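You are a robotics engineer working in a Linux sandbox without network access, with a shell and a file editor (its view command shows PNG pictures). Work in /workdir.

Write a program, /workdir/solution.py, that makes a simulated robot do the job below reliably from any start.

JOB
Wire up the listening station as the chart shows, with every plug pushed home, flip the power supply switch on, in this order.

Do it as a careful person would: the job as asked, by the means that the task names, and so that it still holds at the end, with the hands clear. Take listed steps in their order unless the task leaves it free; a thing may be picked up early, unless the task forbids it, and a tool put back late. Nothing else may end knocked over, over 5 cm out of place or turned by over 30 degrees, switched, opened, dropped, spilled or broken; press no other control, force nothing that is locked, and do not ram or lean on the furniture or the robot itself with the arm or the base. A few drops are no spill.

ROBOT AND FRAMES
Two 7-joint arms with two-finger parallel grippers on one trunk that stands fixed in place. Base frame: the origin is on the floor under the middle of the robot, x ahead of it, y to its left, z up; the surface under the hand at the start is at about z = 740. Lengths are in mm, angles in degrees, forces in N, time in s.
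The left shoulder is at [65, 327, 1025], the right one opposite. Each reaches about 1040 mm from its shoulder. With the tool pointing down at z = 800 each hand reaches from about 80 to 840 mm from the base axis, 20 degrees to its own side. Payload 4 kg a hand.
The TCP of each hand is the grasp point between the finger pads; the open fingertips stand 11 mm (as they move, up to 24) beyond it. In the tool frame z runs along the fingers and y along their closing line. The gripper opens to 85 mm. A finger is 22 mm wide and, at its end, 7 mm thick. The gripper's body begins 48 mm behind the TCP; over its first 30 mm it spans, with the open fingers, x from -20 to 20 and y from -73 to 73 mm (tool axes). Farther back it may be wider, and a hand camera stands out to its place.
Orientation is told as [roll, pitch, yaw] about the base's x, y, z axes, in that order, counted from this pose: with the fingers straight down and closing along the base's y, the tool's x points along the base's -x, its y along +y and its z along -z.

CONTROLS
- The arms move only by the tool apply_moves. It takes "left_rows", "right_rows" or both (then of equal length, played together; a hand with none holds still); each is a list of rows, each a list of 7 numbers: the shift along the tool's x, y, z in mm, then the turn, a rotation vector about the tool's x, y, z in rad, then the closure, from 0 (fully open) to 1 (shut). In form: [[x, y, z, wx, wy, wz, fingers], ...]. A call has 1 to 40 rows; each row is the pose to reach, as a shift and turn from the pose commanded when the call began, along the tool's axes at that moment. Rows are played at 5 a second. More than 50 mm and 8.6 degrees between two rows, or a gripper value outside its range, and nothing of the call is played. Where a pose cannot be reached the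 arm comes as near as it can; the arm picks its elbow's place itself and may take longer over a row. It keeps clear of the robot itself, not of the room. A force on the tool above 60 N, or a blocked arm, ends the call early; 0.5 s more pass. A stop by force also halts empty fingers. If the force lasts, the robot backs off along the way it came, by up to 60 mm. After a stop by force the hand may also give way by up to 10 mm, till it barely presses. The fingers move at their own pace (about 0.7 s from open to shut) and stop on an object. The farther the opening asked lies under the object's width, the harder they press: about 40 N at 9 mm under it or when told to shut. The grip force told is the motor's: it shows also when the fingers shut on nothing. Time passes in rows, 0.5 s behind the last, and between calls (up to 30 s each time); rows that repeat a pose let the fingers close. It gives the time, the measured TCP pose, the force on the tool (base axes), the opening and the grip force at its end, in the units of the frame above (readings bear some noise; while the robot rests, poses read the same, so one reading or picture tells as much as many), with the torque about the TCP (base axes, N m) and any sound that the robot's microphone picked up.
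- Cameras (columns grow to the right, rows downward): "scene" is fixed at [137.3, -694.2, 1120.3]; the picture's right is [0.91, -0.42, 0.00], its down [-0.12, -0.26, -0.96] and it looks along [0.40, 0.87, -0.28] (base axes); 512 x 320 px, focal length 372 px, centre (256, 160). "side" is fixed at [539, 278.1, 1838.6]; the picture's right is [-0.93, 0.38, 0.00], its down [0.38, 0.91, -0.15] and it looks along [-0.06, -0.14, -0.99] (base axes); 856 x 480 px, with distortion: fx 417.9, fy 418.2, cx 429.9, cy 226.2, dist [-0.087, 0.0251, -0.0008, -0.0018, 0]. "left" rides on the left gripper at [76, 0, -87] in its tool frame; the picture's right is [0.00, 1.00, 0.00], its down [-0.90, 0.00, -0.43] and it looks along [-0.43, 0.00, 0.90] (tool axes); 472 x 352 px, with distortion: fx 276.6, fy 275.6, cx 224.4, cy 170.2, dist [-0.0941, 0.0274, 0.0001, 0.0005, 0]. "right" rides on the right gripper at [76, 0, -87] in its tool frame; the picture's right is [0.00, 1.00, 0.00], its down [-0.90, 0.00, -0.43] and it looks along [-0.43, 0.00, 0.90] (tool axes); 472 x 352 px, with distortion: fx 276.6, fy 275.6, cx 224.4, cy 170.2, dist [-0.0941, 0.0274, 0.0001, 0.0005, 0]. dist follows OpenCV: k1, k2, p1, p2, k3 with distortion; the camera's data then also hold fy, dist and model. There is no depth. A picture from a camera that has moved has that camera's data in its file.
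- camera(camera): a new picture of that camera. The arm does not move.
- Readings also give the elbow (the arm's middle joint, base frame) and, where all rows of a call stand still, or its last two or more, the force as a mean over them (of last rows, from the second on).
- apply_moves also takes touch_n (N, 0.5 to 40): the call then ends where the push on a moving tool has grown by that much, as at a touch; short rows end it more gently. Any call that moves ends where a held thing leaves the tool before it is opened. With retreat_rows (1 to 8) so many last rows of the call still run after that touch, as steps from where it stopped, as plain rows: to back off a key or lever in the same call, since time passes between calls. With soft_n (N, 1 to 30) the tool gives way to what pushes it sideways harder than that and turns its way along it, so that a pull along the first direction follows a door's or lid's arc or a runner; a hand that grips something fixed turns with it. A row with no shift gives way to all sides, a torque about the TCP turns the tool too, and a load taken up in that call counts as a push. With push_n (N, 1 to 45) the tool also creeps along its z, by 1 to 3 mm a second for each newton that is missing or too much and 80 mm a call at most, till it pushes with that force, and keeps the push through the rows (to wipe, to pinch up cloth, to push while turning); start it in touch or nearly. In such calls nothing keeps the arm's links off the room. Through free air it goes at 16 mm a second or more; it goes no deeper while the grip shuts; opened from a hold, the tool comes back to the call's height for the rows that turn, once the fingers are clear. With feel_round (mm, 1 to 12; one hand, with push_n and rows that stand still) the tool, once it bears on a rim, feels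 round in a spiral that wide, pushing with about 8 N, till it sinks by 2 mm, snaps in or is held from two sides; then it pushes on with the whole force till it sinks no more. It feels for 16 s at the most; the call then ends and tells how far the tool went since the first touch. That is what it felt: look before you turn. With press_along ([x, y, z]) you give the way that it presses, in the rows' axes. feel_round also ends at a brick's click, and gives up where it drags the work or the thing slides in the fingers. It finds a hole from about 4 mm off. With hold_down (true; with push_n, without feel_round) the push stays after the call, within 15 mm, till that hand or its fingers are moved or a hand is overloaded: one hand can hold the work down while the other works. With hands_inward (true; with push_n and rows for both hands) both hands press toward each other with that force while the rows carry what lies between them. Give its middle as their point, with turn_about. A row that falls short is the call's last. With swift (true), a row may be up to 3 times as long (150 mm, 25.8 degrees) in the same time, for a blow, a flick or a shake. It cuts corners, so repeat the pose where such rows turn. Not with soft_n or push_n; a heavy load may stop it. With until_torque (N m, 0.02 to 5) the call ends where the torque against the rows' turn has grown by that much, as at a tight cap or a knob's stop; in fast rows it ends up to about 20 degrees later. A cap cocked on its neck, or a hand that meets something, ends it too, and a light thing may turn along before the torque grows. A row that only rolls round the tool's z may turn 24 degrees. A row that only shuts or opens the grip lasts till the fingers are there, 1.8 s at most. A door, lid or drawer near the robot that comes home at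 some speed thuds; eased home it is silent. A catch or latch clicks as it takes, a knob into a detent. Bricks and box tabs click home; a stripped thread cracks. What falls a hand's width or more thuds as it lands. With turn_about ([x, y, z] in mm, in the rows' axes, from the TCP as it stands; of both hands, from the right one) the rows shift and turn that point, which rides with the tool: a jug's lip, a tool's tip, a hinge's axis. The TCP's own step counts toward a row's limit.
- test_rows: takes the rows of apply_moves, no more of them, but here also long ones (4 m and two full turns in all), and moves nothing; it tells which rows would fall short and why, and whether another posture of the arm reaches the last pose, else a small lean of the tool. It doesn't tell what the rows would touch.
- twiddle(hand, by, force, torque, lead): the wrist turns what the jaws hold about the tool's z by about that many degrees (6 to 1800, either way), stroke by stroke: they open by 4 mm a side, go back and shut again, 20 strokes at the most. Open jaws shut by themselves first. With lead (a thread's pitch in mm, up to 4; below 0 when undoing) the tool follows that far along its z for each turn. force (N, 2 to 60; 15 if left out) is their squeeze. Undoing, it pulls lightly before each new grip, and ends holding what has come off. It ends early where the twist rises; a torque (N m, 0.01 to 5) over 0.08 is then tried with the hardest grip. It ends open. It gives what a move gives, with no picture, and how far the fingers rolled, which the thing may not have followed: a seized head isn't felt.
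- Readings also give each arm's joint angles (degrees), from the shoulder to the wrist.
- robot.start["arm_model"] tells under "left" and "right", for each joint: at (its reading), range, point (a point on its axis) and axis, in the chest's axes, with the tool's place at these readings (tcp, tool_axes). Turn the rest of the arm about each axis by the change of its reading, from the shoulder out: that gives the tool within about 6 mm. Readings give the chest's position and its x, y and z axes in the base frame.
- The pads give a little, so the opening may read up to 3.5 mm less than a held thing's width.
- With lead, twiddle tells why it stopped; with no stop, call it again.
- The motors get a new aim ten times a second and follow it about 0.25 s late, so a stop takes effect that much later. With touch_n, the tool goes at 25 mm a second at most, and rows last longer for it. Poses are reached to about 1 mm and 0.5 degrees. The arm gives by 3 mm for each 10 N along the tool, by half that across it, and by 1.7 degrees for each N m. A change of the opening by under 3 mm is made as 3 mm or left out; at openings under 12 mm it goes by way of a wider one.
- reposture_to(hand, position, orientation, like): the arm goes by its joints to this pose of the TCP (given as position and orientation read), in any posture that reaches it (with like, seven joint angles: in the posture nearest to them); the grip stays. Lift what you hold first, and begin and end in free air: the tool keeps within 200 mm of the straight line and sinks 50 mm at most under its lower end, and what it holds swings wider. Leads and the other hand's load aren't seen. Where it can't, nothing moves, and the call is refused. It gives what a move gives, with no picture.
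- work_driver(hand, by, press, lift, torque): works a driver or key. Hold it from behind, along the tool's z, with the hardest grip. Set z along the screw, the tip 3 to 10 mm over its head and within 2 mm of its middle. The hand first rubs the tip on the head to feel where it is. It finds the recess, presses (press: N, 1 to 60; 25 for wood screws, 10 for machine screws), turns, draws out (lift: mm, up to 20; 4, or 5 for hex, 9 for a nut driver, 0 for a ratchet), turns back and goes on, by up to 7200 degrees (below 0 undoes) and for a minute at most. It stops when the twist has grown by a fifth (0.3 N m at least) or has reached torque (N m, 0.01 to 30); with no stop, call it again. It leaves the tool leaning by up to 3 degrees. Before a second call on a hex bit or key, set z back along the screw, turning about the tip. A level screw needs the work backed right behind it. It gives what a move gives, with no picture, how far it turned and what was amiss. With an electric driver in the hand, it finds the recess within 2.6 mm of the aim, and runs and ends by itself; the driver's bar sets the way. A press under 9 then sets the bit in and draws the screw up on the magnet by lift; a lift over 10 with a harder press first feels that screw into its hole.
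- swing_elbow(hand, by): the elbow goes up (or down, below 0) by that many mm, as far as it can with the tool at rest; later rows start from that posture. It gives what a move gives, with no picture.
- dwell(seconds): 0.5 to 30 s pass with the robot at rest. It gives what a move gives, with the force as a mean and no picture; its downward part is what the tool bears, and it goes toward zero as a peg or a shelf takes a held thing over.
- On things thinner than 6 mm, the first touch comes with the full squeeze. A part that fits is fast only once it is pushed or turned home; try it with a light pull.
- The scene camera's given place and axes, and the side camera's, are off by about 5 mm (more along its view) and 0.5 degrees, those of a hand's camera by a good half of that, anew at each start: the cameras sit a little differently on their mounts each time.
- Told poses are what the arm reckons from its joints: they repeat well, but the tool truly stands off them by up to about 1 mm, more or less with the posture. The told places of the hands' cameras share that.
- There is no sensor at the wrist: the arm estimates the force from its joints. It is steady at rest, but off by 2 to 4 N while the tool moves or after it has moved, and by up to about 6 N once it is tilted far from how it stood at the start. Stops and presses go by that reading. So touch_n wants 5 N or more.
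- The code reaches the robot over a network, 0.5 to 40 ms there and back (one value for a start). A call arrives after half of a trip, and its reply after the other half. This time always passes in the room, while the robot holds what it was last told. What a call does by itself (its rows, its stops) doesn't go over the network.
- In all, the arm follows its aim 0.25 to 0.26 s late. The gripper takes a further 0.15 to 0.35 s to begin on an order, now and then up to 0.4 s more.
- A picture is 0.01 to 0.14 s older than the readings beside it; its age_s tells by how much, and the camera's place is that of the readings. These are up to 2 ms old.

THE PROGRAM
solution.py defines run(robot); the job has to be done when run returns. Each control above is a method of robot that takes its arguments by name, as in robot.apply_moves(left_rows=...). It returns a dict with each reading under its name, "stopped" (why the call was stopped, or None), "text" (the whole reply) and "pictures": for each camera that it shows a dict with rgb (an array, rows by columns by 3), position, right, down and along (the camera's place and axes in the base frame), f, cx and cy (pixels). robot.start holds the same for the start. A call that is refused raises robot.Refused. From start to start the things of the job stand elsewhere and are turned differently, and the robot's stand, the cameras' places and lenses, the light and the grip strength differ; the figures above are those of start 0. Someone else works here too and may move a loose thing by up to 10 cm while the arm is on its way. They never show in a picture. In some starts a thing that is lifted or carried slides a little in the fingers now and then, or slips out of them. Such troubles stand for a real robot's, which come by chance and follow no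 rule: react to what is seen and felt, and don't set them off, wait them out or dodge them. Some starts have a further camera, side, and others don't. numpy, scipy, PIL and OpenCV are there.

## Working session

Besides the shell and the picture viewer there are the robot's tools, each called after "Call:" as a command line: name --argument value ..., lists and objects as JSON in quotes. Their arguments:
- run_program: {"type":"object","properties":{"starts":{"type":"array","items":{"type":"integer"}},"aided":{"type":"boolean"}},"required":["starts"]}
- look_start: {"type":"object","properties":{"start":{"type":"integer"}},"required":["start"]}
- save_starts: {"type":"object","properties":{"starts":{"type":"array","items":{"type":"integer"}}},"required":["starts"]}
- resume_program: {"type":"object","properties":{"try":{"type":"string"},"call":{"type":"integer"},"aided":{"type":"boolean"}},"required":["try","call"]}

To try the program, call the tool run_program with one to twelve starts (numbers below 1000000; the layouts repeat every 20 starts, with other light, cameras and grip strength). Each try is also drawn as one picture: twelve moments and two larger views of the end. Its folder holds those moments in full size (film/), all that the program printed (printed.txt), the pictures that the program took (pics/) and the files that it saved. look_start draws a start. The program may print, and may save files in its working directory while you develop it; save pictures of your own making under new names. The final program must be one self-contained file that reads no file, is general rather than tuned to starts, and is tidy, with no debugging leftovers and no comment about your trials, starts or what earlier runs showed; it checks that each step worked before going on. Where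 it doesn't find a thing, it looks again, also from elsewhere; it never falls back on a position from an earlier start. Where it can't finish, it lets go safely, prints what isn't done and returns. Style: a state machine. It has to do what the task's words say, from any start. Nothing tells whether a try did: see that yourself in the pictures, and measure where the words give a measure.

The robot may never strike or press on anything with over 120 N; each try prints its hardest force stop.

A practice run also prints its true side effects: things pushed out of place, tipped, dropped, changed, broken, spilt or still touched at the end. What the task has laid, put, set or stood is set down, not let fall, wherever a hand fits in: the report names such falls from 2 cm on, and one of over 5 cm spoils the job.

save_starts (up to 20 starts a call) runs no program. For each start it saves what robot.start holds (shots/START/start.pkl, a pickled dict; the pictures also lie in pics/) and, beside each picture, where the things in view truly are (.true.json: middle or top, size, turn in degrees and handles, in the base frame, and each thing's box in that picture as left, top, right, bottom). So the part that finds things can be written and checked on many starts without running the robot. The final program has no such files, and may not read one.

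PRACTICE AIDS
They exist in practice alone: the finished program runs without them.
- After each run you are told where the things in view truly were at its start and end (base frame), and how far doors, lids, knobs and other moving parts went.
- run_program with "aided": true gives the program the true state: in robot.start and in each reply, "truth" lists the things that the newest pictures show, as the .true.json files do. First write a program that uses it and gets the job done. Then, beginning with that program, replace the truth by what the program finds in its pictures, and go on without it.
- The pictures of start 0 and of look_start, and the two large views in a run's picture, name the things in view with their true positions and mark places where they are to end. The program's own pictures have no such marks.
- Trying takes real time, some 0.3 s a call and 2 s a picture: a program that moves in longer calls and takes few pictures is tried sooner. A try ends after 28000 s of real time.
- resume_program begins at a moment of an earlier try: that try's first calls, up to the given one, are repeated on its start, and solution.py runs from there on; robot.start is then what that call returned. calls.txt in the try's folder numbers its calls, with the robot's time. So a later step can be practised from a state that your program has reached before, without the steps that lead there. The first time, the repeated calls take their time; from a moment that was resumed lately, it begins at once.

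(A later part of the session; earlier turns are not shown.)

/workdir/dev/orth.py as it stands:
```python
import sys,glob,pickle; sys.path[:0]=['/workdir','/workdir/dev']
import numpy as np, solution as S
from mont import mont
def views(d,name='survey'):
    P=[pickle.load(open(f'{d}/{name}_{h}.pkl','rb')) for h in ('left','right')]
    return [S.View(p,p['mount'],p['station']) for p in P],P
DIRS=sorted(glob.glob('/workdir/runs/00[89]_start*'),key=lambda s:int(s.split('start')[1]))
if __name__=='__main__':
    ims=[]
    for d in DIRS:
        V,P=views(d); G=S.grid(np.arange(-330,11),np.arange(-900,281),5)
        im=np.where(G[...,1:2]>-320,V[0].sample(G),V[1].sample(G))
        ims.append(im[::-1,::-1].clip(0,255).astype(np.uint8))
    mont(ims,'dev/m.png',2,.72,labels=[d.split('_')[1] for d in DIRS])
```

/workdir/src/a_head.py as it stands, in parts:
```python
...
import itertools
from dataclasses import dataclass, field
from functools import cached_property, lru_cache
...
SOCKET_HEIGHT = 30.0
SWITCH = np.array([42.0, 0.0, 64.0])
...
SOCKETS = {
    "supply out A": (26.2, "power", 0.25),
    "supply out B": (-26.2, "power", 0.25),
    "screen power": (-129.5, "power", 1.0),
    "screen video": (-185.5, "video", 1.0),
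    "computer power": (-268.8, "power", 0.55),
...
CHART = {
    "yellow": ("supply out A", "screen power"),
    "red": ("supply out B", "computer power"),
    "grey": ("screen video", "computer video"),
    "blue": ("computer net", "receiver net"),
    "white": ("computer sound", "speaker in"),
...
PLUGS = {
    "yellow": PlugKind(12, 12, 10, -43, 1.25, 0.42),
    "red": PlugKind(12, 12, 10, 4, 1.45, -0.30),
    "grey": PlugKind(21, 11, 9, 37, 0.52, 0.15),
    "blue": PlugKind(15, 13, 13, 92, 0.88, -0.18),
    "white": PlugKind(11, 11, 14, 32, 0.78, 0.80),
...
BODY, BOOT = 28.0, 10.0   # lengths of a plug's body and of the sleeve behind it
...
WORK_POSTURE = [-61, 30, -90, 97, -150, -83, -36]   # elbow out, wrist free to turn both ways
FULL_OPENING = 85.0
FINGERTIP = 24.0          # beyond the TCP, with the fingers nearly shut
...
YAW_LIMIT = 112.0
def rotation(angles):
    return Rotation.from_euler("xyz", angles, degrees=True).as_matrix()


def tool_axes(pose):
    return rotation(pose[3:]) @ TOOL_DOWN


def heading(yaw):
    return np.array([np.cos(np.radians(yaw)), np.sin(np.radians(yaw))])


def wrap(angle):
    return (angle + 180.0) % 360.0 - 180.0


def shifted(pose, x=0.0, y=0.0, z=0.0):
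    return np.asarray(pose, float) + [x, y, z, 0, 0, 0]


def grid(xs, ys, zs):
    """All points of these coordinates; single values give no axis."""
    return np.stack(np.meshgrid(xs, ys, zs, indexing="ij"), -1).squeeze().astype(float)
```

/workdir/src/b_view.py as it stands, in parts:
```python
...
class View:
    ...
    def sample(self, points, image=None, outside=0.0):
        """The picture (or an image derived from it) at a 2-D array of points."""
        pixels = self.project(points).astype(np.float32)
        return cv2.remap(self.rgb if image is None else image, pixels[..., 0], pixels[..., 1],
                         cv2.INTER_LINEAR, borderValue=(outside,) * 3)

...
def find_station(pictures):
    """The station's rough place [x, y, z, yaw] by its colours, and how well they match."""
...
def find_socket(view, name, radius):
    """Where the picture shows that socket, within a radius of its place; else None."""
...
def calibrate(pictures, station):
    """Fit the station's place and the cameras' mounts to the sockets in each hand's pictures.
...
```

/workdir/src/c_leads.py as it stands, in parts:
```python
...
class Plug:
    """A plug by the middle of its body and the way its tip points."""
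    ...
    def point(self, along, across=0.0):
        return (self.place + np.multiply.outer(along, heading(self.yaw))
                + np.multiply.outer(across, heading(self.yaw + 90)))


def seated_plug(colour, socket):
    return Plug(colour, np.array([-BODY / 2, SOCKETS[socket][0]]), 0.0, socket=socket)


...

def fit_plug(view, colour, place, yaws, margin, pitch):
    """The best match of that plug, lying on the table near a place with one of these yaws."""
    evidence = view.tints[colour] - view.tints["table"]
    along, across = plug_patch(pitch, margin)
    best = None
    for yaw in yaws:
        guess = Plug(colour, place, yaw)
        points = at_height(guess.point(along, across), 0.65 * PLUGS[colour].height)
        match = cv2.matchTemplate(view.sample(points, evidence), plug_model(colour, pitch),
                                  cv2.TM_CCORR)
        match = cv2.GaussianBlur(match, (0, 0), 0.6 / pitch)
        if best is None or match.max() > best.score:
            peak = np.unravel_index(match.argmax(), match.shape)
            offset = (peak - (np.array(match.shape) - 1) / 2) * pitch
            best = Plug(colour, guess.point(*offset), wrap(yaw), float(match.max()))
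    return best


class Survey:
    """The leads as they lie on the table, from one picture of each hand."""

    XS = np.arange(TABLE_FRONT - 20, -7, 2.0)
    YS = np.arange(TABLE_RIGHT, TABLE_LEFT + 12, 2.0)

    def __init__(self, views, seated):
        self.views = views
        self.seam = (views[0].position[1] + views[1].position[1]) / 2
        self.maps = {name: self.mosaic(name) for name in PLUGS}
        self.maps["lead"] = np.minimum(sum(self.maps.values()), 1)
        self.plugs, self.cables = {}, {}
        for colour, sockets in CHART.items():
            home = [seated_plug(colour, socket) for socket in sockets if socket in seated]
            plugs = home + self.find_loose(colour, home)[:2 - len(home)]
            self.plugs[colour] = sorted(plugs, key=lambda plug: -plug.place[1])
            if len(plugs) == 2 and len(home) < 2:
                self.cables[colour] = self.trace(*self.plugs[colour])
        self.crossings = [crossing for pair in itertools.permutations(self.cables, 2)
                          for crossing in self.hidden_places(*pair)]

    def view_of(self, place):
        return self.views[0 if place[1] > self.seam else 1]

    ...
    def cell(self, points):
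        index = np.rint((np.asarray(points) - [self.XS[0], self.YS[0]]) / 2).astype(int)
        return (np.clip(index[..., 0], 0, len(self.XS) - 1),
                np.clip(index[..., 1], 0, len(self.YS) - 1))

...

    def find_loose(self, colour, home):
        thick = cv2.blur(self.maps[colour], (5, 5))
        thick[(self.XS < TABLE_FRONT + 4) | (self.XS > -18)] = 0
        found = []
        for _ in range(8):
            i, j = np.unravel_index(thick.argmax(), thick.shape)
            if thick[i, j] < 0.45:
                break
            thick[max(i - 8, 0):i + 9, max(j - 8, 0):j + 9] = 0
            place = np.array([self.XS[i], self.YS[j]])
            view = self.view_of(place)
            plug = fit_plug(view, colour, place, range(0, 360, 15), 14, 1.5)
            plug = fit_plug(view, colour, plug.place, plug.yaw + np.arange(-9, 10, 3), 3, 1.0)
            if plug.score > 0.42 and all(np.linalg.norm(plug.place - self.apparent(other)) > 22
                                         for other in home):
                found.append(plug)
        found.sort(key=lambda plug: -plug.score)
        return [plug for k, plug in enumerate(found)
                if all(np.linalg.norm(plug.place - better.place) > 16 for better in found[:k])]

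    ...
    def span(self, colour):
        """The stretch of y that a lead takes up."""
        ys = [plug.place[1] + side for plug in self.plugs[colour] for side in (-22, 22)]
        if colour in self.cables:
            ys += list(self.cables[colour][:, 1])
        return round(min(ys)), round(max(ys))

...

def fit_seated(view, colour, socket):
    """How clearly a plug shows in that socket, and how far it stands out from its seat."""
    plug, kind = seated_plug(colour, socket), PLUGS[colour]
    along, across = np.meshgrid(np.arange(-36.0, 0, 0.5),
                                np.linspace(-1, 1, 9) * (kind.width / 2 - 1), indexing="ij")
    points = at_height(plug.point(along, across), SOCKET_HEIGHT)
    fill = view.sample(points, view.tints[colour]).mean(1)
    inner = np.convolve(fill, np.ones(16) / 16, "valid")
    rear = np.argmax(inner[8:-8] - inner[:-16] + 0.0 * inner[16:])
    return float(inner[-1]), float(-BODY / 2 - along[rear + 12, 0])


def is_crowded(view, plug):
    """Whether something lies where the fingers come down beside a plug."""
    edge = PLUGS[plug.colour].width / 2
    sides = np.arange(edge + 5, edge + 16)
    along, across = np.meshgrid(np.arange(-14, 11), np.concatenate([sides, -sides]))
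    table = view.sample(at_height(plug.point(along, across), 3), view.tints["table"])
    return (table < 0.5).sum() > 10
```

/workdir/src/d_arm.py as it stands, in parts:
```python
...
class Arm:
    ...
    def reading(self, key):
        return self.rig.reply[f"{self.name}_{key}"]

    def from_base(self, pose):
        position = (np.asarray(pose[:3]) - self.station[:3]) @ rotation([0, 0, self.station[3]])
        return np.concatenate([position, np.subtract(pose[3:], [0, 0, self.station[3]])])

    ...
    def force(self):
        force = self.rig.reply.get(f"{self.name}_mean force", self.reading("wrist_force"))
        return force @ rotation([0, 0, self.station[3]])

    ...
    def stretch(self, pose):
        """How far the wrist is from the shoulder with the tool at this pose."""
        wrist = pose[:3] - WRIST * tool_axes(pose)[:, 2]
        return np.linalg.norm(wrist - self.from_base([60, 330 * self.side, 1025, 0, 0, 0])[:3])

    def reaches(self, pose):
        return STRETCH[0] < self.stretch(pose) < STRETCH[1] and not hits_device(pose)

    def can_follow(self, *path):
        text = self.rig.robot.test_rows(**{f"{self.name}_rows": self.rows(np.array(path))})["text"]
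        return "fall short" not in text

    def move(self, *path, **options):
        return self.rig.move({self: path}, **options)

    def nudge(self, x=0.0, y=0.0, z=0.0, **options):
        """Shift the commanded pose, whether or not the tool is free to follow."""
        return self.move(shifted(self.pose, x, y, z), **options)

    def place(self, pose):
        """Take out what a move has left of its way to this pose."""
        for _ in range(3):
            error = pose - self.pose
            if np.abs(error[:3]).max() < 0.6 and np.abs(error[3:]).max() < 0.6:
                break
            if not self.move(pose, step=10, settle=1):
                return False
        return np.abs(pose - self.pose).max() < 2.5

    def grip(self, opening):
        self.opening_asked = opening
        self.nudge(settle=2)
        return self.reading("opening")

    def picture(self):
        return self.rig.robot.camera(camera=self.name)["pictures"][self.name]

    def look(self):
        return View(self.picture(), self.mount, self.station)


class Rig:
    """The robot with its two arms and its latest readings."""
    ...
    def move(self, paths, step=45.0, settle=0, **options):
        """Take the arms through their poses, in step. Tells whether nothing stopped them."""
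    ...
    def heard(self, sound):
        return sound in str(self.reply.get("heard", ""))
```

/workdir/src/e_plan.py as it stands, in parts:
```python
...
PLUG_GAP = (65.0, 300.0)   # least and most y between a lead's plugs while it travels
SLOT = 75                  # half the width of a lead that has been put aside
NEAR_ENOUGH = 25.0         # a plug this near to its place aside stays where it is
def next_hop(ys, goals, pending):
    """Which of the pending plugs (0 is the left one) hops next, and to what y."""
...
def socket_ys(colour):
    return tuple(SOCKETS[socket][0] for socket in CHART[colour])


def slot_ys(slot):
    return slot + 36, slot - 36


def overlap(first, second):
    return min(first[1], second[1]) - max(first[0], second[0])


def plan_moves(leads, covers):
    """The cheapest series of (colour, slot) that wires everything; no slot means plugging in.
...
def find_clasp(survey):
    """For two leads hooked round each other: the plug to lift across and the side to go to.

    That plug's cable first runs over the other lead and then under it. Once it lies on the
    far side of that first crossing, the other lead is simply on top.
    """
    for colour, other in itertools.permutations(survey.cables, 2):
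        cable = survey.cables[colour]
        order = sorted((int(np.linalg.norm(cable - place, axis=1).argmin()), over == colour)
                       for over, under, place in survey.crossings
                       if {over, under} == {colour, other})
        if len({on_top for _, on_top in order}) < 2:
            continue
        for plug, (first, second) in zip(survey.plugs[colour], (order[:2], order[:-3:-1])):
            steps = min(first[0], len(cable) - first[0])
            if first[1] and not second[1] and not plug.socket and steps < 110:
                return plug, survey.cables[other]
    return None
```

```bash
cd /workdir/src && python3 - <<'E'
s=open('e_plan.py').read()
i=s.index('    for colour, other in itertools.permutations(survey.cables, 2):')
s=s[:i]+'''    options = []
    for colour, other in itertools.permutations(survey.cables, 2):
        cable = survey.cables[colour]
        order = sorted((int(np.linalg.norm(cable - place, axis=1).argmin()), over == colour)
                       for over, under, place in survey.crossings
                       if {over, under} == {colour, other})
        if len(order) < 2:
            continue
        for plug, end, (first, second) in zip(survey.plugs[colour], (0, len(cable)),
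                                              (order[:2], order[:-3:-1])):
            if first[1] and not second[1] and not plug.socket:
                options.append((abs(first[0] - end), plug, survey.cables[other]))
    return min(options, key=lambda option: option[0])[1:] if options else None


def hold_pose(plug, tilt, turn=0.0, gap=1.5, along=-2.0):
    """The tool's pose when it holds that plug with its fingertips a gap above its underside."""
    under = SOCKET_HEIGHT - PLUGS[plug.colour].height / 2 if plug.socket else 0.0
    pose = np.array([*plug.point(along), under + gap + 11 * abs(np.sin(np.radians(tilt))),
                     0, tilt, plug.yaw + turn])
    return shifted(pose, *(-FINGERTIP * tool_axes(pose)[:, 2]))


def viewing_pose(arm, place, yaw):
    """A pose that the arm reaches and from which its camera looks down on that place."""
    for pitch in (5, -5, -15, -25):
        sin, cos = np.sin(np.radians(pitch)), np.cos(np.radians(pitch))
        ahead = (150 + 76 * sin + 87 * cos) * np.tan(np.radians(13 - pitch)) - 76 * cos + 87 * sin
        pose = np.array([*(place - ahead * heading(yaw)), 150, 0, pitch, yaw])
        if arm.reaches(pose):
            break
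    return pose


def free_spots(survey, plug, wish, yaws, allowed):
    """Places to set a plug down, the best first: near the wish, clear of everything else."""
    clearance = survey.clearance(plug)
    spots = grid(np.arange(-220, -55, 8), wish[1] + np.arange(-400, 401, 8), yaws).reshape(-1, 3)
    side = PLUGS[plug.colour].width / 2 + 12
    along, across = np.array([(s, 0) for s in range(-40, 30, 8)]
                             + [(s, t) for s in (-13, -2, 9) for t in (-side, side)]).T
    ahead, left = heading(spots[:, 2]).T[:, None], heading(spots[:, 2] + 90).T[:, None]
    outline = spots[:, None, :2] + along[:, None] * ahead + across[:, None] * left
    room = clearance[survey.cell(outline)].min(1)
    cost = (np.abs(spots[:, 1] - wish[1]) + 0.5 * np.abs(spots[:, 0] - wish[0])
            + 0.6 * np.abs(spots[:, 2]) + 2 * np.maximum(20 - room, 0) + 25 * np.maximum(9 - room, 0))
    cost += 400 * ~allowed(spots[:, :2])
    for other in survey.plugs[plug.colour]:
        if other is not plug:
            apart = np.linalg.norm(outline[:, 2] - other.point(-BODY / 2 - BOOT), axis=1)
            cost += 6 * np.maximum(apart - PLUG_GAP[1] - 25, 0)
    return [Plug(plug.colour, spots[k, :2], spots[k, 2]) for k in np.argsort(cost)[:1500]]


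'''
s=s.replace('the plug to lift across and the side to go to.','the plug to lift across, and the other cable.')
open('e_plan.py','w').write(s)

s=open('c_leads.py').read()
i=s.index('def fit_seated'); j=s.index('def is_crowded')
s=s[:i]+s[j:]
s=s.replace('''def fit_plug(view, colour, place, yaws, margin, pitch):
    """The best match of that plug, lying on the table near a place with one of these yaws."""''','''def fit_plug(view, colour, place, yaws, margin, pitch, z=7.5):
    """The best match of that plug near a place, with one of these yaws, at a height z."""''')
s=s.replace("0.65 * PLUGS[colour].height)","z)")
s=s.replace('''            home = [seated_plug(colour, socket) for socket in sockets if socket in seated]
            plugs = home + self.find_loose(colour, home)[:2 - len(home)]
            self.plugs[colour] = sorted(plugs, key=lambda plug: -plug.place[1])
            if len(plugs) == 2 and len(home) < 2:
''','''            home = [self.look_into(colour, socket) for socket in sockets if socket in used]
            home = [plug for plug in home if plug]
            plugs = home + self.find_loose(colour, home)[:2 - len(home)]
            if home:
                plugs = plugs if home[0].socket == sockets[0] else plugs[::-1]
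            else:
                plugs.sort(key=lambda plug: -plug.place[1])
            self.plugs[colour] = plugs
            if len(plugs) == 2 and len(home) < 2:
''').replace('def __init__(self, views, seated):','def __init__(self, views, used):')
s=s.replace('''    def find_loose(''','''    def look_into(self, colour, socket):
        """The plug that sticks in that socket, if there is one."""
        seat = seated_plug(colour, socket).place
        plug = fit_plug(self.view_of(seat), colour, seat - [5, 0], [0], 11, 0.5, SOCKET_HEIGHT + 2)
        if plug.score < 0.25 or abs(plug.place[1] - seat[1]) > 7:
            return None
        return Plug(colour, np.array([plug.place[0], seat[1]]), 0.0, plug.score, socket)

    def find_loose(''')
s=s.replace('''    """The leads as they lie on the table, from one picture of each hand."""
''','''    """The leads as they lie, from one picture of each hand; used sockets may hold a plug.

    plugs holds each lead's plugs, the left one first, and cables the course of each lead
    that isn't plugged in at both ends.
    """
''')
open('c_leads.py','w').write(s)
E
cat > f_job.py <<'E'
# -------------------------------------------------------------------------------- the job

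SEARCH_POSES = [(430, 250, 1080, -12), (380, 330, 1120, -22), (470, 200, 1120, 0)]   # x, y, z, pitch
CALIBRATION_POSES = [(-70, 0, 130, 0, 0, 0), (-70, 0, 110, 25, -20, 0), (-70, 40, 95, 0, -25, -35),
                     (-55, 0, 70, 0, -25, 0), (-70, -40, 95, 0, -25, 35), (-70, 0, 110, -25, -20, 0)]
SURVEY_SHIFTS = [(0, 0, 0), (-50, 40, 20), (-20, -50, -20)]
CARRY_HEIGHT = 45.0
PUSH_LIMIT = 50.0          # N
PUSH_GIVE = 0.47           # mm that the arm yields for each N when it pushes a plug
MOST_HOPS = 90


class GiveUp(Exception):
    """The job can't be finished."""


@dataclass
class Hop:
    """One plug's way from where it lies to a socket or to a free spot."""
    plug: Plug
    wish: np.ndarray           # where to set it down if it doesn't go into a socket
    socket: str = None
    allowed: object = None     # tells which spots will do
    last: bool = False         # it is this plug's last hop to its place aside
    arm: Arm = None
    grip: dict = field(default_factory=dict)
    goal: Plug = None
    offset: float = 0.0        # how much higher than planned the fingers hold it


class Job:
    """The state machine. Each state is a method that returns the next one."""

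    def __init__(self, robot):
        self.rig = Rig(robot)
        self.arms = self.rig.arms
        self.used = set()          # sockets that a plug was pushed into
        self.home = {}             # sockets that took their plug, with the x it then showed at
        self.asides = Counter()
        self.tries = Counter()
        self.task = self.hop = self.survey = None
        self.placed = set()
        self.switched = False

    def count(self, what, most, complaint):
        self.tries[what] += 1
        if self.tries[what] > most:
            raise GiveUp(complaint)
        return self.tries[what] - 1

    # ---- getting ready

    def take_posture(self):
        self.count("posture", 3, "the arms don't get into their working posture")
        try:
            for arm in self.arms[::-1]:
                self.rig.reply = self.rig.robot.reposture_to(
                    hand=arm.name, position=[430, 330 * arm.side, 1080], orientation=[0, 0, 0],
                    like=WORK_POSTURE)
        except self.rig.robot.Refused:
            self.rig.move({arm: [(400, 450 * arm.side, 1100, 0, 0, 0)] for arm in self.arms})
            return self.take_posture
        return self.locate_station

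    def locate_station(self):
        x, y, z, pitch = SEARCH_POSES[self.count("search", 3, "the station wasn't found")]
        for arm in self.arms:
            arm.station = np.zeros(4)
        self.rig.move({arm: [(x, y * arm.side, z, 0, pitch, 0)] for arm in self.arms}, settle=1)
        station, match = find_station([arm.picture() for arm in self.arms])
        if match < 0.65:
            return self.locate_station
        for arm in self.arms:
            arm.station = station
        return self.calibrate_cameras

    def calibrate_cameras(self):
        pictures = []
        for pose in CALIBRATION_POSES:
            self.rig.move({arm: [shifted(pose, y=-335 + 205 * arm.side)] for arm in self.arms},
                          settle=1)
            pictures.append([arm.picture() for arm in self.arms])
        fits = calibrate(list(zip(*pictures)), self.arms[0].station)
        if fits is None:
            self.withdraw()
            return self.locate_station
        for arm, fit in zip(self.arms, fits):
            arm.mount, arm.station = fit
        return self.survey_table

    def withdraw(self, shift=(0, 0, 0)):
        """Both hands go up, open, to where they overlook the table."""
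        for arm in self.arms:
            arm.opening_asked = FULL_OPENING
        self.rig.move({arm: [shifted((-108, -315 + 255 * arm.side, 300, 0, 10, 0), *shift)]
                       for arm in self.arms}, settle=1)

    # ---- deciding

    def survey_table(self):
        for shift in SURVEY_SHIFTS:
            self.withdraw(shift)
            self.survey = Survey([arm.look() for arm in self.arms], self.used)
            if all(len(plugs) == 2 for plugs in self.survey.plugs.values()):
                break
        stuck = {plug.socket: plug for plugs in self.survey.plugs.values() for plug in plugs
                 if plug.socket}
        self.used = set(stuck)
        for socket, depth in list(self.home.items()):
            if socket not in stuck or (depth is not None and stuck[socket].place[0] < depth - 3):
                del self.home[socket]
            elif depth is None:
                self.home[socket] = stuck[socket].place[0]
        if len(self.home) == 2 * len(CHART):
            return self.flip_switch
        self.count("hops", MOST_HOPS, "the leads don't go where they should")
        for socket in self.used - set(self.home):
            self.hop = Hop(stuck[socket], stuck[socket].place - [70, 0], socket)
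            return self.inspect_plug
        return self.choose_hop

    def choose_hop(self):
        survey = self.survey
        clasp = find_clasp(survey)
        if clasp and self.task is None and self.tries["clasps"] < 4:
            self.tries["clasps"] += 1
            self.hop = self.hop_across(*clasp)
            return self.inspect_plug
        loose = [colour for colour in survey.cables]
        if not loose:
            return self.fetch_stray
        if self.task is None or self.task[0] not in loose or self.task_is_blocked():
            leads = {colour: (tuple(round(plug.place[1]) for plug in survey.plugs[colour]),
                              survey.span(colour),
                              2 if self.used & set(CHART[colour]) else self.asides[colour])
                     for colour in loose}
            task = plan_moves(leads, {crossing[:2] for crossing in survey.crossings})[0]
            if task != self.task:
                self.task, self.placed = task, set()
                self.asides[task[0]] += task[1] is not None
        colour, slot = self.task
        plugs = survey.plugs[colour]
        ys = [plug.place[1] for plug in plugs]
        goals = socket_ys(colour) if slot is None else slot_ys(slot)
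        pending = [k for k in (0, 1) if not plugs[k].socket and k not in self.placed
                   and (slot is None or abs(ys[k] - goals[k]) >= NEAR_ENOUGH)]
        if not pending:
            self.task = None
            return self.choose_hop
        k, y = next_hop(ys, goals, pending)
        last, side = y == goals[k], 1 if k == 0 else -1
        self.hop = Hop(plugs[k], np.array([-70.0 if last else -100.0, y]),
                       CHART[colour][k] if last and slot is None else None,
                       lambda spots: side * (spots[:, 1] - ys[1 - k]) > 50, last and slot is not None)
        return self.inspect_plug

    def task_is_blocked(self):
        colour, slot = self.task
        zone = socket_ys(colour)[::-1] if slot is None else (slot - SLOT, slot + SLOT)
        return any(overlap(zone, self.survey.span(other)) > 20
                   for other in self.survey.cables if other != colour)

    @staticmethod
    def hop_across(plug, cable):
        """A hop that takes a plug into another lead's loop, or out of it."""
        outline = cable.astype(np.float32)

        def depth(point):
            return cv2.pointPolygonTest(outline, (float(point[0]), float(point[1])), True)

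        sign = -np.sign(depth(plug.place))
        return Hop(plug, plug.place,
                   allowed=lambda spots: np.array([sign * depth(spot) > 15 for spot in spots]))

    def fetch_stray(self):
        """A plug is out of sight: draw its lead onto the table by the other plug."""
        self.count("strays", 4, "a plug wasn't found")
        for colour, plugs in self.survey.plugs.items():
            if len(plugs) == 1 and not plugs[0].socket:
                y = plugs[0].place[1]
                self.hop = Hop(plugs[0], np.array([-60.0, y + (250 if y < -315 else -250)]))
                return self.inspect_plug
        return self.survey_table

    def arrange(self, arms, crowded, test):
        """Choose the hand, its hold and the goal of the hop. Tells whether there is a way."""
        hop, plug = self.hop, self.hop.plug
        yaw = plug.yaw if abs(plug.yaw) < YAW_LIMIT + 20 else wrap(plug.yaw + 180)
        turn = np.clip(yaw, -YAW_LIMIT, YAW_LIMIT) - plug.yaw
        backwards = turn if abs(turn) > 90 else 0.0
        misses = self.tries["grasp", plug.colour]
        grips = [dict(tilt=tilt, gap=5.0, along=(-2, 7, -9)[misses // 2 % 3]) if crowded
                 else dict(tilt=tilt) for tilt in ((0, -15, 12) if crowded else (-15, -28, 0, 12))]
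        holds = [(arm, grip) for grip in grips for arm in arms
                 if arm.reaches(hold_pose(plug, turn=turn, **grip))]
        goals = []
        if hop.socket and not crowded and not backwards:
            goals.append(seated_plug(plug.colour, hop.socket))
        yaws = np.clip([-25, 0, 25], -YAW_LIMIT - backwards, YAW_LIMIT - backwards)
        goals += free_spots(self.survey, plug, hop.wish, yaws,
                            hop.allowed or (lambda spots: np.ones(len(spots), bool)))
        tests = 0
        for goal in goals if holds else []:
            options = []
            for arm, grip in holds:
                ends = [hold_pose(plug, turn=turn, **grip), hold_pose(goal, turn=backwards, **grip)]
                if arm.reaches(ends[1]):
                    strain = max(abs(arm.stretch(end) - 450) for end in ends)
                    options.append((strain + 200 * grips.index(grip), arm, grip, ends))
            for _, arm, grip, (start, end) in sorted(options, key=lambda option: option[0]):
                way = [shifted(start, z=CARRY_HEIGHT), start, *self.carry_path(start, end, goal), end]
                if not test or arm.can_follow(*way):
                    hop.arm, hop.goal, hop.grip = arm, goal, dict(grip, turn=backwards)
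                    hop.start = start
                    return True
                tests += 1
                if tests > 25:
                    return False
        return False

    @staticmethod
    def carry_path(start, end, goal):
        """Up, along the table clear of the devices, and down to just short of the goal."""
        height = min(start[2], end[2]) + CARRY_HEIGHT - (24 if goal.socket and start[2] > 45 else 0)
        path = [start.copy(), start.copy(), end.copy(), end.copy(), end.copy()]
        path[1][0], path[2][0] = min(start[0], -80), min(end[0] - 25, -80)
        if goal.socket:
            path[3][0] = path[4][0] = end[0] - PLUGS[goal.colour].tip - 12
        else:
            path[4][2] += 12
        for pose in path[:4]:
            pose[2] = height
        return path

    # ---- one hop

    def inspect_plug(self):
        hop, colour = self.hop, self.hop.plug.colour
        self.count(("grasp", colour), 10, f"the {colour} plug can't be picked up")
        refused = self.tries["refused"] % 2 and self.tries["last arm"]
        if not (self.arrange([arm for arm in self.arms if arm.side != refused], False, False)
                or self.arrange(self.arms, True, False)):
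            raise GiveUp(f"the {colour} plug is out of reach")
        arm = hop.arm
        idle = self.arms[arm is self.arms[0]]
        arm.opening_asked = PLUGS[colour].width + 14
        self.rig.move({arm: [viewing_pose(arm, hop.plug.place, hop.start[5])],
                       idle: [idle.from_base([400, 480 * idle.side, 1050, 0, 0, 0])]}, settle=1)
        crowded = False
        if not hop.plug.socket:
            view = arm.look()
            plug = fit_plug(view, colour, hop.plug.place, hop.plug.yaw + np.arange(-12, 13, 2), 9, 0.5)
            if plug.score < 0.45:
                return self.survey_table
            hop.plug.place, hop.plug.yaw = plug.place, plug.yaw
            crowded = is_crowded(view, plug) or self.tries["grasp", colour] > 3
        if not self.arrange([arm], crowded, True):
            self.tries["refused"] += 1
            self.tries["last arm"] = arm.side
            return self.survey_table
        self.tries["refused"] = 0
        return self.grasp_plug

    def grasp_plug(self):
        hop, arm, kind = self.hop, self.hop.arm, PLUGS[self.hop.plug.colour]
        if not arm.move(shifted(hop.start, z=60), shifted(hop.start, z=20), step=35):
            return self.let_go
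        if arm.move(hop.start, touch_n=12):
            arm.place(hop.start, 1.2)
        careful = "gap" in hop.grip
        if arm.pose[2] > hop.start[2] + (12 if careful else 2.5):
            return self.let_go
        opening = arm.grip(0)
        if not (3 < opening < 30 if careful else abs(opening - kind.width) < 2.5):
            return self.let_go
        hop.offset = arm.pose[2] - hop.start[2]
        return self.insert_plug if hop.plug.socket else self.carry_plug

    def goal_pose(self):
        return shifted(hold_pose(self.hop.goal, **self.hop.grip), z=self.hop.offset)

    def is_holding(self):
        return self.hop.arm.reading("opening") > 3

    def carry_plug(self):
        hop, arm = self.hop, self.hop.arm
        path = self.carry_path(arm.pose, self.goal_pose(), hop.goal)
        arrived = arm.move(*path, step=25, settle=1)
        if not self.is_holding():
            return self.let_go
        self.tries["grasp", hop.plug.colour] = 0
        if not arrived:
            return self.set_aside
        return self.insert_plug if hop.goal.socket else self.set_down

    def set_down(self):
        hop, arm = self.hop, self.hop.arm
        arm.move(self.goal_pose(), touch_n=10)
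        if hop.last and self.is_holding():
            self.placed.add([plug is hop.plug for plug in self.survey.plugs[hop.plug.colour]].index(True))
        return self.let_go

    def set_aside(self):
        """Lay the held plug down on the nearest free spot, to be picked up afresh."""
        hop, arm = self.hop, self.hop.arm
        here = arm.pose
        wish = np.array([min(here[0], -90), here[1]])
        for hop.goal in free_spots(self.survey, hop.plug, wish, [here[5] - hop.grip["turn"]] * 2,
                                   hop.allowed or (lambda spots: np.ones(len(spots), bool))):
            if arm.reaches(self.goal_pose()):
                break
        end = self.goal_pose()
        arm.move([*end[:2], here[2] + 15, *end[3:]], shifted(end, z=12), step=20)
        hop.last = False
        return self.set_down

    def insert_plug(self):
        hop, arm, socket = self.hop, self.hop.arm, self.hop.goal.socket
        kind, seat = PLUGS[hop.plug.colour], self.goal_pose()
        attempt = self.count(("insert", socket), 7, f"the plug doesn't go into {socket}")
        self.used.add(socket)
        if hop.plug.socket and self.push(seat):
            return self.mark_home
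        aims = [(0, 0)] + ([(0, 2), (0, -2), (2, 0), (-2, 0)] if attempt % 2 else [])
        for y, z in aims:
            front = shifted(seat, -kind.tip - 12, y, z)
            if arm.pose[0] > front[0] + 3:
                arm.nudge(x=front[0] - arm.pose[0], step=6)
            if not self.is_holding():
                return self.let_go
            arm.place(front)
            if (y, z) == (0, 0):
                seen = find_socket(arm.look(), socket, 5)
                seat[1] += 0 if seen is None else np.clip(seen[1] - SOCKETS[socket][0], -2, 2)
            arm.place(shifted(seat, -kind.tip - 6, y, z))
            if self.push(shifted(seat, 0, y, z)):
                return self.mark_home
        arm.nudge(x=seat[0] - kind.tip - 20 - arm.pose[0], step=6)
        return self.set_aside if self.is_holding() else self.let_go

    def push(self, seat):
        """Push straight on, harder step by step, till the plug snaps home. Ends unloaded."""
        arm = self.hop.arm
        rest, aim = arm.force[0], arm.pose[0]
        step, snapped = max(seat[0] - 3 - aim, 4), False
        while aim < seat[0] + 35 and step > 1:
            if not arm.nudge(x=step, step=4, settle=1):
                return snapped or self.rig.heard("snap")
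            aim += step
            snapped = snapped or self.rig.heard("snap")
            load = rest - arm.force[0]
            if snapped and load > 7:
                break
            step = min(5, (PUSH_LIMIT - load) * PUSH_GIVE)
        arm.nudge(x=min(arm.pose[0] - aim + 1, 0), step=10)
        return snapped or self.rig.heard("snap")

    def mark_home(self):
        self.home[self.hop.goal.socket] = None
        self.tries["grasp", self.hop.plug.colour] = 0
        return self.let_go

    def let_go(self):
        arm = self.hop.arm
        arm.grip(max(PLUGS[self.hop.plug.colour].width, arm.reading("opening")) + 10
                 if arm.opening_asked == 0 else arm.opening_asked)
        back = -20 * heading(arm.pose[5])
        arm.move(shifted(arm.pose, z=25), shifted(arm.pose, *back, 100))
        return self.survey_table

    # ---- the switch

    def flip_switch(self):
        attempt = self.count("switch", 4, "the switch doesn't click")
        arm, idle = self.arms
        arm.opening_asked = 0
        self.rig.move({arm: [(SWITCH[0] + 35, SWITCH[1], 180, 0, 0, 0)],
                       idle: [idle.from_base([400, 480 * idle.side, 1050, 0, 0, 0])]}, settle=1)
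        view = arm.look()
        points = SWITCH + grid(np.arange(-25, 25.1, 0.5), np.arange(-20, 20.1, 0.5), 3)
        red, green, blue = np.moveaxis(view.sample(points), -1, 0)
        rocker = red > 1.5 * np.maximum(green, blue)
        if rocker.sum() < 600:
            self.withdraw()
            return self.flip_switch
        middle = np.percentile(points[rocker], [3, 97], axis=0).mean(0)
        pose = np.array([middle[0] + (8, 6, 9.5, 8)[attempt], middle[1], SWITCH[2] + 12, 0, -15, 0])
        pose = shifted(pose, *(tool_axes(pose) @ [-11, 0, -FINGERTIP]))
        arm.move(shifted(pose, z=40), pose, step=25)
        arm.place(pose)
        rest = arm.force[2]
        arm.move(shifted(pose, z=-14), touch_n=6)
        clicked = self.rig.heard("click")
        for _ in range(12):
            if clicked or arm.force[2] - rest > PUSH_LIMIT - 6:
                break
            arm.nudge(z=-2, settle=1)
            clicked = self.rig.heard("click")
        arm.nudge(z=70)
        self.switched = clicked or self.rig.heard("click")
        self.withdraw()
        return None if self.switched else self.flip_switch

    # ---- the end

    def abandon(self):
        """Put down what a hand still holds and take both hands away."""
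        if self.hop and self.hop.arm and self.hop.arm.opening_asked == 0 and self.is_holding():
            self.set_aside()
            self.set_down()
            self.let_go()
        if self.survey:
            self.withdraw()

    def report(self):
        missing = [f"{colour} plug in {socket}" for colour, sockets in CHART.items()
                   for socket in sockets if socket not in self.home]
        missing += [] if self.switched else ["power supply switched on"]
        print("Not done: " + ", ".join(missing) if missing else "Wired up and switched on.")


def run(robot):
    job = Job(robot)
    state = job.take_posture
    try:
        while state:
            state = state()
    except (GiveUp, robot.Refused) as reason:
        print(f"Stopping: {reason}")
        job.abandon()
    job.report()
E
python3 - <<'E'
s=open('/workdir/src/a_head.py').read().replace('from dataclasses','from collections import Counter\nfrom dataclasses'); open('/workdir/src/a_head.py','w').write(s)
s=open('/workdir/src/d_arm.py').read()
i=s.index('    def place(self, pose):'); j=s.index('    def grip(')
s=s[:i]+'''    def place(self, pose, tolerance=0.6):
        """Go to a pose nearby and take out what the move leaves of its way."""
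        for _ in range(3):
            if np.abs(pose - self.pose).max() < tolerance or not self.move(pose, step=10, settle=1):
                break

'''+s[j:]
s=s.replace("self.nudge(settle=2)","self.nudge(settle=1)")
open('/workdir/src/d_arm.py','w').write(s)
s=open('/workdir/src/f_job.py').read().replace("    goal: Plug = None\n","    start: np.ndarray = None   # the tool's pose at the grasp\n    goal: Plug = None\n"); open('/workdir/src/f_job.py','w').write(s)
E
cat > z_debug.py <<'E'


# ======================= development wrapper (not part of the final program) =======================
import pickle as _pk, time as _time, traceback as _tb
def _things(r):
    t=r.get('truth') or []
    return t if isinstance(t,list) else t['things']
class _Proxy:
    def __init__(s,r): s._r=r; s.start=r.start; s.Refused=r.Refused; s.n=0; s.truth=[]; s.log=[]; s.job=None
    def __getattr__(s,k):
        f=getattr(s._r,k)
        def g(**kw):
            s.n+=1; r=f(**kw)
            if k=='camera': s.truth=_things(r)
            s.log.append((s.n,k,kw,{a:b for a,b in r.items() if a!='pictures'}))
            odd=[a for a in r if 'reach' in a or 'short' in a]
            if k=='apply_moves' and (odd or (r['stopped'] and 'touch_n' not in kw) or ('heard' in r and r['heard'] not in('snap',))): print('      ! call',s.n,r['stopped'],odd,r.get('heard'))
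            if k=='test_rows' and 'fall short' in r['text']: print('      ! test',r['text'][:150])
            return r
        return g
def _true_plugs(px,arm,col):
    out=[]
    for t in px.truth:
        if t['name']==col+' plug':
            c=(np.array(t['centre'],float)-arm.station[:3])@rotation([0,0,arm.station[3]]); yaw=wrap(t['yaw']+90)
            out.append((np.append(c[:2]+heading(yaw)*(5-PLUGS[col].tip/2),c[2]),yaw,t['tilt']))
    return out
def _f(a,n=0): return np.round(np.asarray(a,float),n).tolist() if n else np.round(np.asarray(a,float)).astype(int).tolist()
def run(robot):
    px=_Proxy(robot); job=Job(px); state=job.take_posture
    import os
    push0=job.push
    def push(seat):
        n=len(px.log); a=job.hop.arm; p0=a.pose; col=job.hop.plug.colour
        T=_true_plugs(px,a,col); msg=''
        if T:
            c,yaw,tilt=min(T,key=lambda t:np.linalg.norm(t[0]-p0[:3])); msg='true plug y,z err %s yaw %d tilt %d'%(_f([c[1]-SOCKETS[job.hop.goal.socket][0],c[2]-30],1),yaw,tilt)
        ok=push0(seat)
        L=[(round(float(a.from_base([*r[a.name+'_position'],0,0,0])[0]-seat[0]),1),round(r.get(a.name+'_mean force',r[a.name+'_wrist_force'])[0]),*(['S'] if 'heard' in r else [])) for _,k,kw,r in px.log[n:]]
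        print('      push',ok,'err',_f((p0-seat)[1:3],1),'dy',round(seat[1]-job.goal_pose()[1],1),msg,L); return ok
    job.push=push
    try:
        while state:
            name=state.__name__; n0=px.n; t0=_time.process_time(); state=state(); cpu=_time.process_time()-t0; h=job.hop; nx=state and state.__name__
            tag='%4.0fs #%d'%(job.rig.reply['time'],px.n)
            if name=='calibrate_cameras': print(tag,[_f(np.r_[a.mount,a.station],2) for a in job.arms])
            elif name=='survey_table':
                sv=job.survey
                _pk.dump(dict(P=[dict(v.picture,mount=a.mount,station=a.station) for v,a in zip(sv.views,job.arms)],used=set(job.used),call=px.n,truth=px.truth,hop=h and (h.plug,h.goal)),open('sv_%03d.pkl'%px.n,'wb'))
                seat=' '.join('%s%.1f/%.2f'%(p.colour[0],p.place[0],p.score) for pl in sv.plugs.values() for p in pl if p.socket)
                low=[(p.colour,_f(p.place),round(p.score,2)) for pl in sv.plugs.values() for p in pl if not p.socket and p.score<.58]
                miss=[c for c,pl in sv.plugs.items() if len(pl)<2]
                print(tag,'survey home',len(job.home),[o[0]+'>'+u[0] for o,u,_ in sv.crossings] or '',low or '',('MISSING',miss) if miss else '',seat if (len(job.home) in (10,) or os.environ.get('V') or set(job.home)!=job.used) else '')
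            elif name=='inspect_plug':
                print(tag,'HOP',job.task,h.plug.colour,_f([*h.plug.place,h.plug.yaw]),'->',h.goal and (h.goal.socket or _f([*h.goal.place,h.goal.yaw])),h.arm.name,{k:v for k,v in h.grip.items() if (k,v) not in (('tilt',-15),('turn',0))} or '',nx if nx!='grasp_plug' else '')
            elif name=='grasp_plug' and (nx!='carry_plug' or abs(h.offset)>1.3 or abs(h.arm.reading('opening')-PLUGS[h.plug.colour].width)>.6): print(tag,'   grasp ->',nx,'opening',h.arm.reading('opening'),'dz',round(h.arm.pose[2]-h.start[2],1),'F',_f(h.arm.force))
            elif name=='carry_plug' and (nx not in('insert_plug','set_down') or np.abs(h.arm.force).max()>5 or abs(h.arm.reading('opening')-PLUGS[h.plug.colour].width)>.6): print(tag,'   carry ->',nx,'opening',h.arm.reading('opening'),'F',_f(h.arm.force))
            elif name in('set_aside','flip_switch','fetch_stray','locate_station'): print(tag,name,'->',nx)
    except (GiveUp, robot.Refused) as reason:
        print('Stopping:',reason); job.abandon()
    except Exception: _tb.print_exc(); print(_tb.format_exc())
    finally: _pk.dump(px.log,open('log.pkl','wb'))
    job.report()
E
cat > make.sh <<'E'
#!/bin/sh
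# make.sh [debug]
cd /workdir/src
cat a_head.py b_view.py c_leads.py d_arm.py e_plan.py f_job.py > ../solution.py
[ "$1" = debug ] && cat z_debug.py >> ../solution.py
python3 -m py_compile ../solution.py && wc -l ../solution.py
E
chmod +x make.sh; ./make.sh debug; cd ..; python3 - <<'E'
# dry check of the deciding states with a stub robot
import sys; sys.path.insert(0,'dev')
from orth import *
import time
class R: start={}; Refused=Exception
for d in DIRS:
    V,P=views(d); job=S.Job(R); job.survey=S.Survey(V,set())
    for a,p in zip(job.arms,P): a.mount,a.station=p['mount'],p['station']
    t=time.time(); job.choose_hop(); ok=job.arrange(job.arms,False,False); h=job.hop
    print(d[-7:],job.task,ok,h.plug.colour,h.plug.place.round(),h.goal.socket or (h.goal.place.round(),h.goal.yaw),h.arm.name,h.grip,S.viewing_pose(h.arm,h.plug.place,h.start[5]).round(),round(time.time()-t,2))
E
```

```text
1284 ../solution.py
_start1 None True yellow [ -90. -122.] (array([-132.,  -66.]), np.float64(0.0)) right {'tilt': -15, 'turn': 0.0} [ -57. -121.  150.    0.    5.    3.] 0.02
_start3 ('grey', 180) True grey [-135.   14.] (array([-68., 216.]), np.float64(0.0)) left {'tilt': -15, 'turn': 0.0} [-102.    5.  150.    0.    5.  -15.] 0.27
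_start4 ('grey', 120) True grey [-84.  62.] (array([-68., 156.]), np.float64(0.0)) left {'tilt': -15, 'turn': 0.0} [-51.  55. 150.   0.   5. -12.] 0.22
_start5 None True grey [-88. -27.] (array([-116., -131.]), np.float64(0.0)) left {'tilt': -15, 'turn': 0.0} [-58. -11. 150.   0.   5.  27.] 0.02
_start6 ('yellow', 120) True yellow [-72. -78.] (array([-68., 156.]), np.float64(0.0)) left {'tilt': -15, 'turn': 0.0} [-38. -83. 150.   0.   5.  -9.] 0.3
_start7 None True grey [-135.   20.] (array([-196.,  -60.]), np.float64(0.0)) left {'tilt': -15, 'turn': 0.0} [-101.   26.  150.    0.    5.    9.] 0.02
_start8 ('blue', -800) True blue [-119. -705.] (array([ -68., -836.]), np.float64(0.0)) right {'tilt': -15, 'turn': 0.0} [ -86. -707.  150.    0.    5.   -3.] 0.29
start10 None True grey [-124.  -29.] (array([-172., -133.]), np.float64(0.0)) left {'tilt': -15, 'turn': 0.0} [-92. -17. 150.   0.   5.  21.] 0.02
start11 ('grey', 180) True grey [-49.  38.] (array([-68., 216.]), np.float64(0.0)) left {'tilt': -15, 'turn': 0.0} [-18.  24. 150.   0.   5. -24.] 0.21
start12 ('yellow', 120) True yellow [-102.  -72.] (array([-68., 156.]), np.float64(0.0)) left {'tilt': -15, 'turn': 0.0} [-69. -77. 150.   0.   5.  -9.] 0.27
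start13 ('grey', 180) True grey [-64.   3.] (array([-68., 216.]), np.float64(0.0)) left {'tilt': -15, 'turn': 0.0} [-32.  -7. 150.   0.   5. -18.] 0.24
start14 ('blue', -610) True blue [-163. -609.] (array([ -68., -574.]), np.float64(0.0)) right {'tilt': -15, 'turn': 0.0} [-132. -595.  150.    0.    5.   24.] 0.31
start15 ('grey', 180) True grey [-86.  82.] (array([-68., 216.]), np.float64(0.0)) left {'tilt': -15, 'turn': 0.0} [-54.  92. 150.   0.   5.  18.] 0.3
start17 ('grey', 120) True grey [-97.  61.] (array([-68., 156.]), np.float64(0.0)) left {'tilt': -15, 'turn': 0.0} [-66.  47. 150.   0.   5. -24.] 0.2
start18 ('grey', 180) True grey [-93.  38.] (array([-68., 216.]), np.float64(0.0)) left {'tilt': -15, 'turn': 0.0} [-59.  43. 150.   0.   5.   9.] 0.27
```

```bash
cd /workdir/src; python3 - <<'E'
s=open('f_job.py').read()
s=s.replace("strain = max(abs(arm.stretch(end) - 450) for end in ends)","strain = max(abs(arm.stretch(end) - 340) for end in ends)").replace("strain + 200 * grips","strain + 300 * grips")
open('f_job.py','w').write(s)
E
./make.sh debug
```

```text
1284 ../solution.py
```

Call:
run_program --starts '[0]' --aided true

```text
start 0: the program ran to its end; ended at 63 s after 39 calls; force stops 0; side effects: none; picture: runs/010_start0/film.png
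truly, at the start (base frame, mm): yellow lead middle [426.0, 275.0, 742.0]; yellow plug middle [509.0, 355.0, 746.0], turned -63.0 degrees; yellow plug middle [539.0, 294.0, 746.0], turned -63.0 degrees; red lead middle [342.0, -33.0, 741.0]; red plug middle [446.0, 16.0, 746.0], turned -82.0 degrees; red plug middle [456.0, -51.0, 746.0], turned -82.0 degrees; grey lead middle [437.0, 442.0, 742.0]; grey plug middle [538.0, 496.0, 745.0], turned -79.0 degrees; grey plug middle [551.0, 429.0, 745.0], turned -79.0 degrees; blue lead middle [379.0, -190.0, 743.0]; blue plug middle [496.0, -195.0, 746.0], turned -109.0 degrees; blue plug middle [474.0, -259.0, 746.0], turned -109.0 degrees; white lead middle [415.0, 113.0, 742.0]; white plug middle [525.0, 155.0, 745.0], turned -86.0 degrees; white plug middle [530.0, 87.0, 745.0], turned -86.0 degrees; power supply switch middle [672.0, 435.0, 804.0], turned to -12.0 degrees (shut -12.0, open 12.0)
truly, at the end (base frame, mm): yellow lead middle [426.0, 275.0, 742.0]; yellow plug middle [509.0, 355.0, 746.0], turned -63.0 degrees; yellow plug middle [539.0, 294.0, 746.0], turned -63.0 degrees; red lead middle [342.0, -33.0, 741.0]; red plug middle [446.0, 16.0, 746.0], turned -82.0 degrees; red plug middle [456.0, -51.0, 746.0], turned -82.0 degrees; grey lead middle [453.0, 554.0, 742.0]; grey plug middle [562.0, 650.0, 745.0], turned -80.0 degrees; grey plug middle [553.0, 433.0, 745.0], turned -116.0 degrees; blue lead middle [379.0, -190.0, 743.0]; blue plug middle [496.0, -195.0, 746.0], turned -109.0 degrees; blue plug middle [474.0, -259.0, 746.0], turned -109.0 degrees; white lead middle [415.0, 113.0, 742.0]; white plug middle [525.0, 155.0, 745.0], turned -86.0 degrees; white plug middle [530.0, 87.0,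 745.0], turned -86.0 degrees; power supply switch middle [672.0, 435.0, 804.0], turned to -12.0 degrees (shut -12.0, open 12.0)
truly, parts that move: power supply switch turns from -12 (shut) to 12 (open) degrees: -12 at the start, -12 to -12 on the way, -12 at the end
  28s #5 locate_station -> calibrate_cameras
  42s #23 [[1.05, -2.1, -1.07, -0.01, -0.22, 0.21, 629.76, 435.53, 739.08, 0.13], [-0.44, -3.77, 3.11, 0.09, 0.15, -0.18, 628.57, 434.06, 740.68, 0.13]]
  44s #26 survey home 0    
  48s #29 HOP ('grey', 180) grey [-92, 61, 10] -> [-68, 216, 0] left  
Traceback (most recent call last):
  File "solution.py", line 1270, in run
    _pk.dump(dict(P=[dict(v.picture,mount=a.mount,station=a.station) for v,a in zip(sv.views,job.arms)],used=set(job.used),call=px.n,truth=px.truth,hop=h and (h.plug,h.goal)),open('sv_%03d.pkl'%px.n,'wb'))
    ~~~~~~~~^^^^^^^^^^^^^^^^^^^^^^^^^^^^^^^^^^^^^^^^^^^^^^^^^^^^^^^^^^^^^^^^^^^^^^^^^^^^^^^^^^^^^^^^^^^^^^^^^^^^^^^^^^^^^^^^^^^^^^^^^^^^^^^^^^^^^^^^^^^^^^^^^^^^^^^^^^^^^^^^^^^^^^^^^^^^^^^^^^^^^^^^^^^^^^^^^
_pickle.PicklingError: Can't pickle <class '<run_path>.Plug'>: import of module '<run_path>' failed
Traceback (most recent call last):
  File "solution.py", line 1270, in run
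    _pk.dump(dict(P=[dict(v.picture,mount=a.mount,station=a.station) for v,a in zip(sv.views,job.arms)],used=set(job.used),call=px.n,truth=px.truth,hop=h and (h.plug,h.goal)),open('sv_%03d.pkl'%px.n,'wb'))
    ~~~~~~~~^^^^^^^^^^^^^^^^^^^^^^^^^^^^^^^^^^^^^^^^^^^^^^^^^^^^^^^^^^^^^^^^^^^^^^^^^^^^^^^^^^^^^^^^^^^^^^^^^^^^^^^^^^^^^^^^^^^^^^^^^^^^^^^^^^^^^^^^^^^^^^^^^^^^^^^^^^^^^^^^^^^^^^^^^^^^^^^^^^^^^^^^^^^^^^^^^
_pickle.PicklingError: Can't pickle <class '<run_path>.Plug'>: import of module '<run_path>' failed

Not done: yellow plug in supply out A, yellow plug in screen power, red plug in supply out B, red plug in computer power, grey plug in screen video, grey plug in computer video, blue plug in computer net, blue plug in receiver net, white plug in computer sound, white plug in speaker in, power supply switched on
```

```bash
cd /workdir/src; sed -i 's/,hop=h and (h.plug,h.goal))/)/; s/except Exception: _tb.print_exc(); print(_tb.format_exc())/except Exception: print(_tb.format_exc())/' z_debug.py; ./make.sh debug
```

```text
1284 ../solution.py
```

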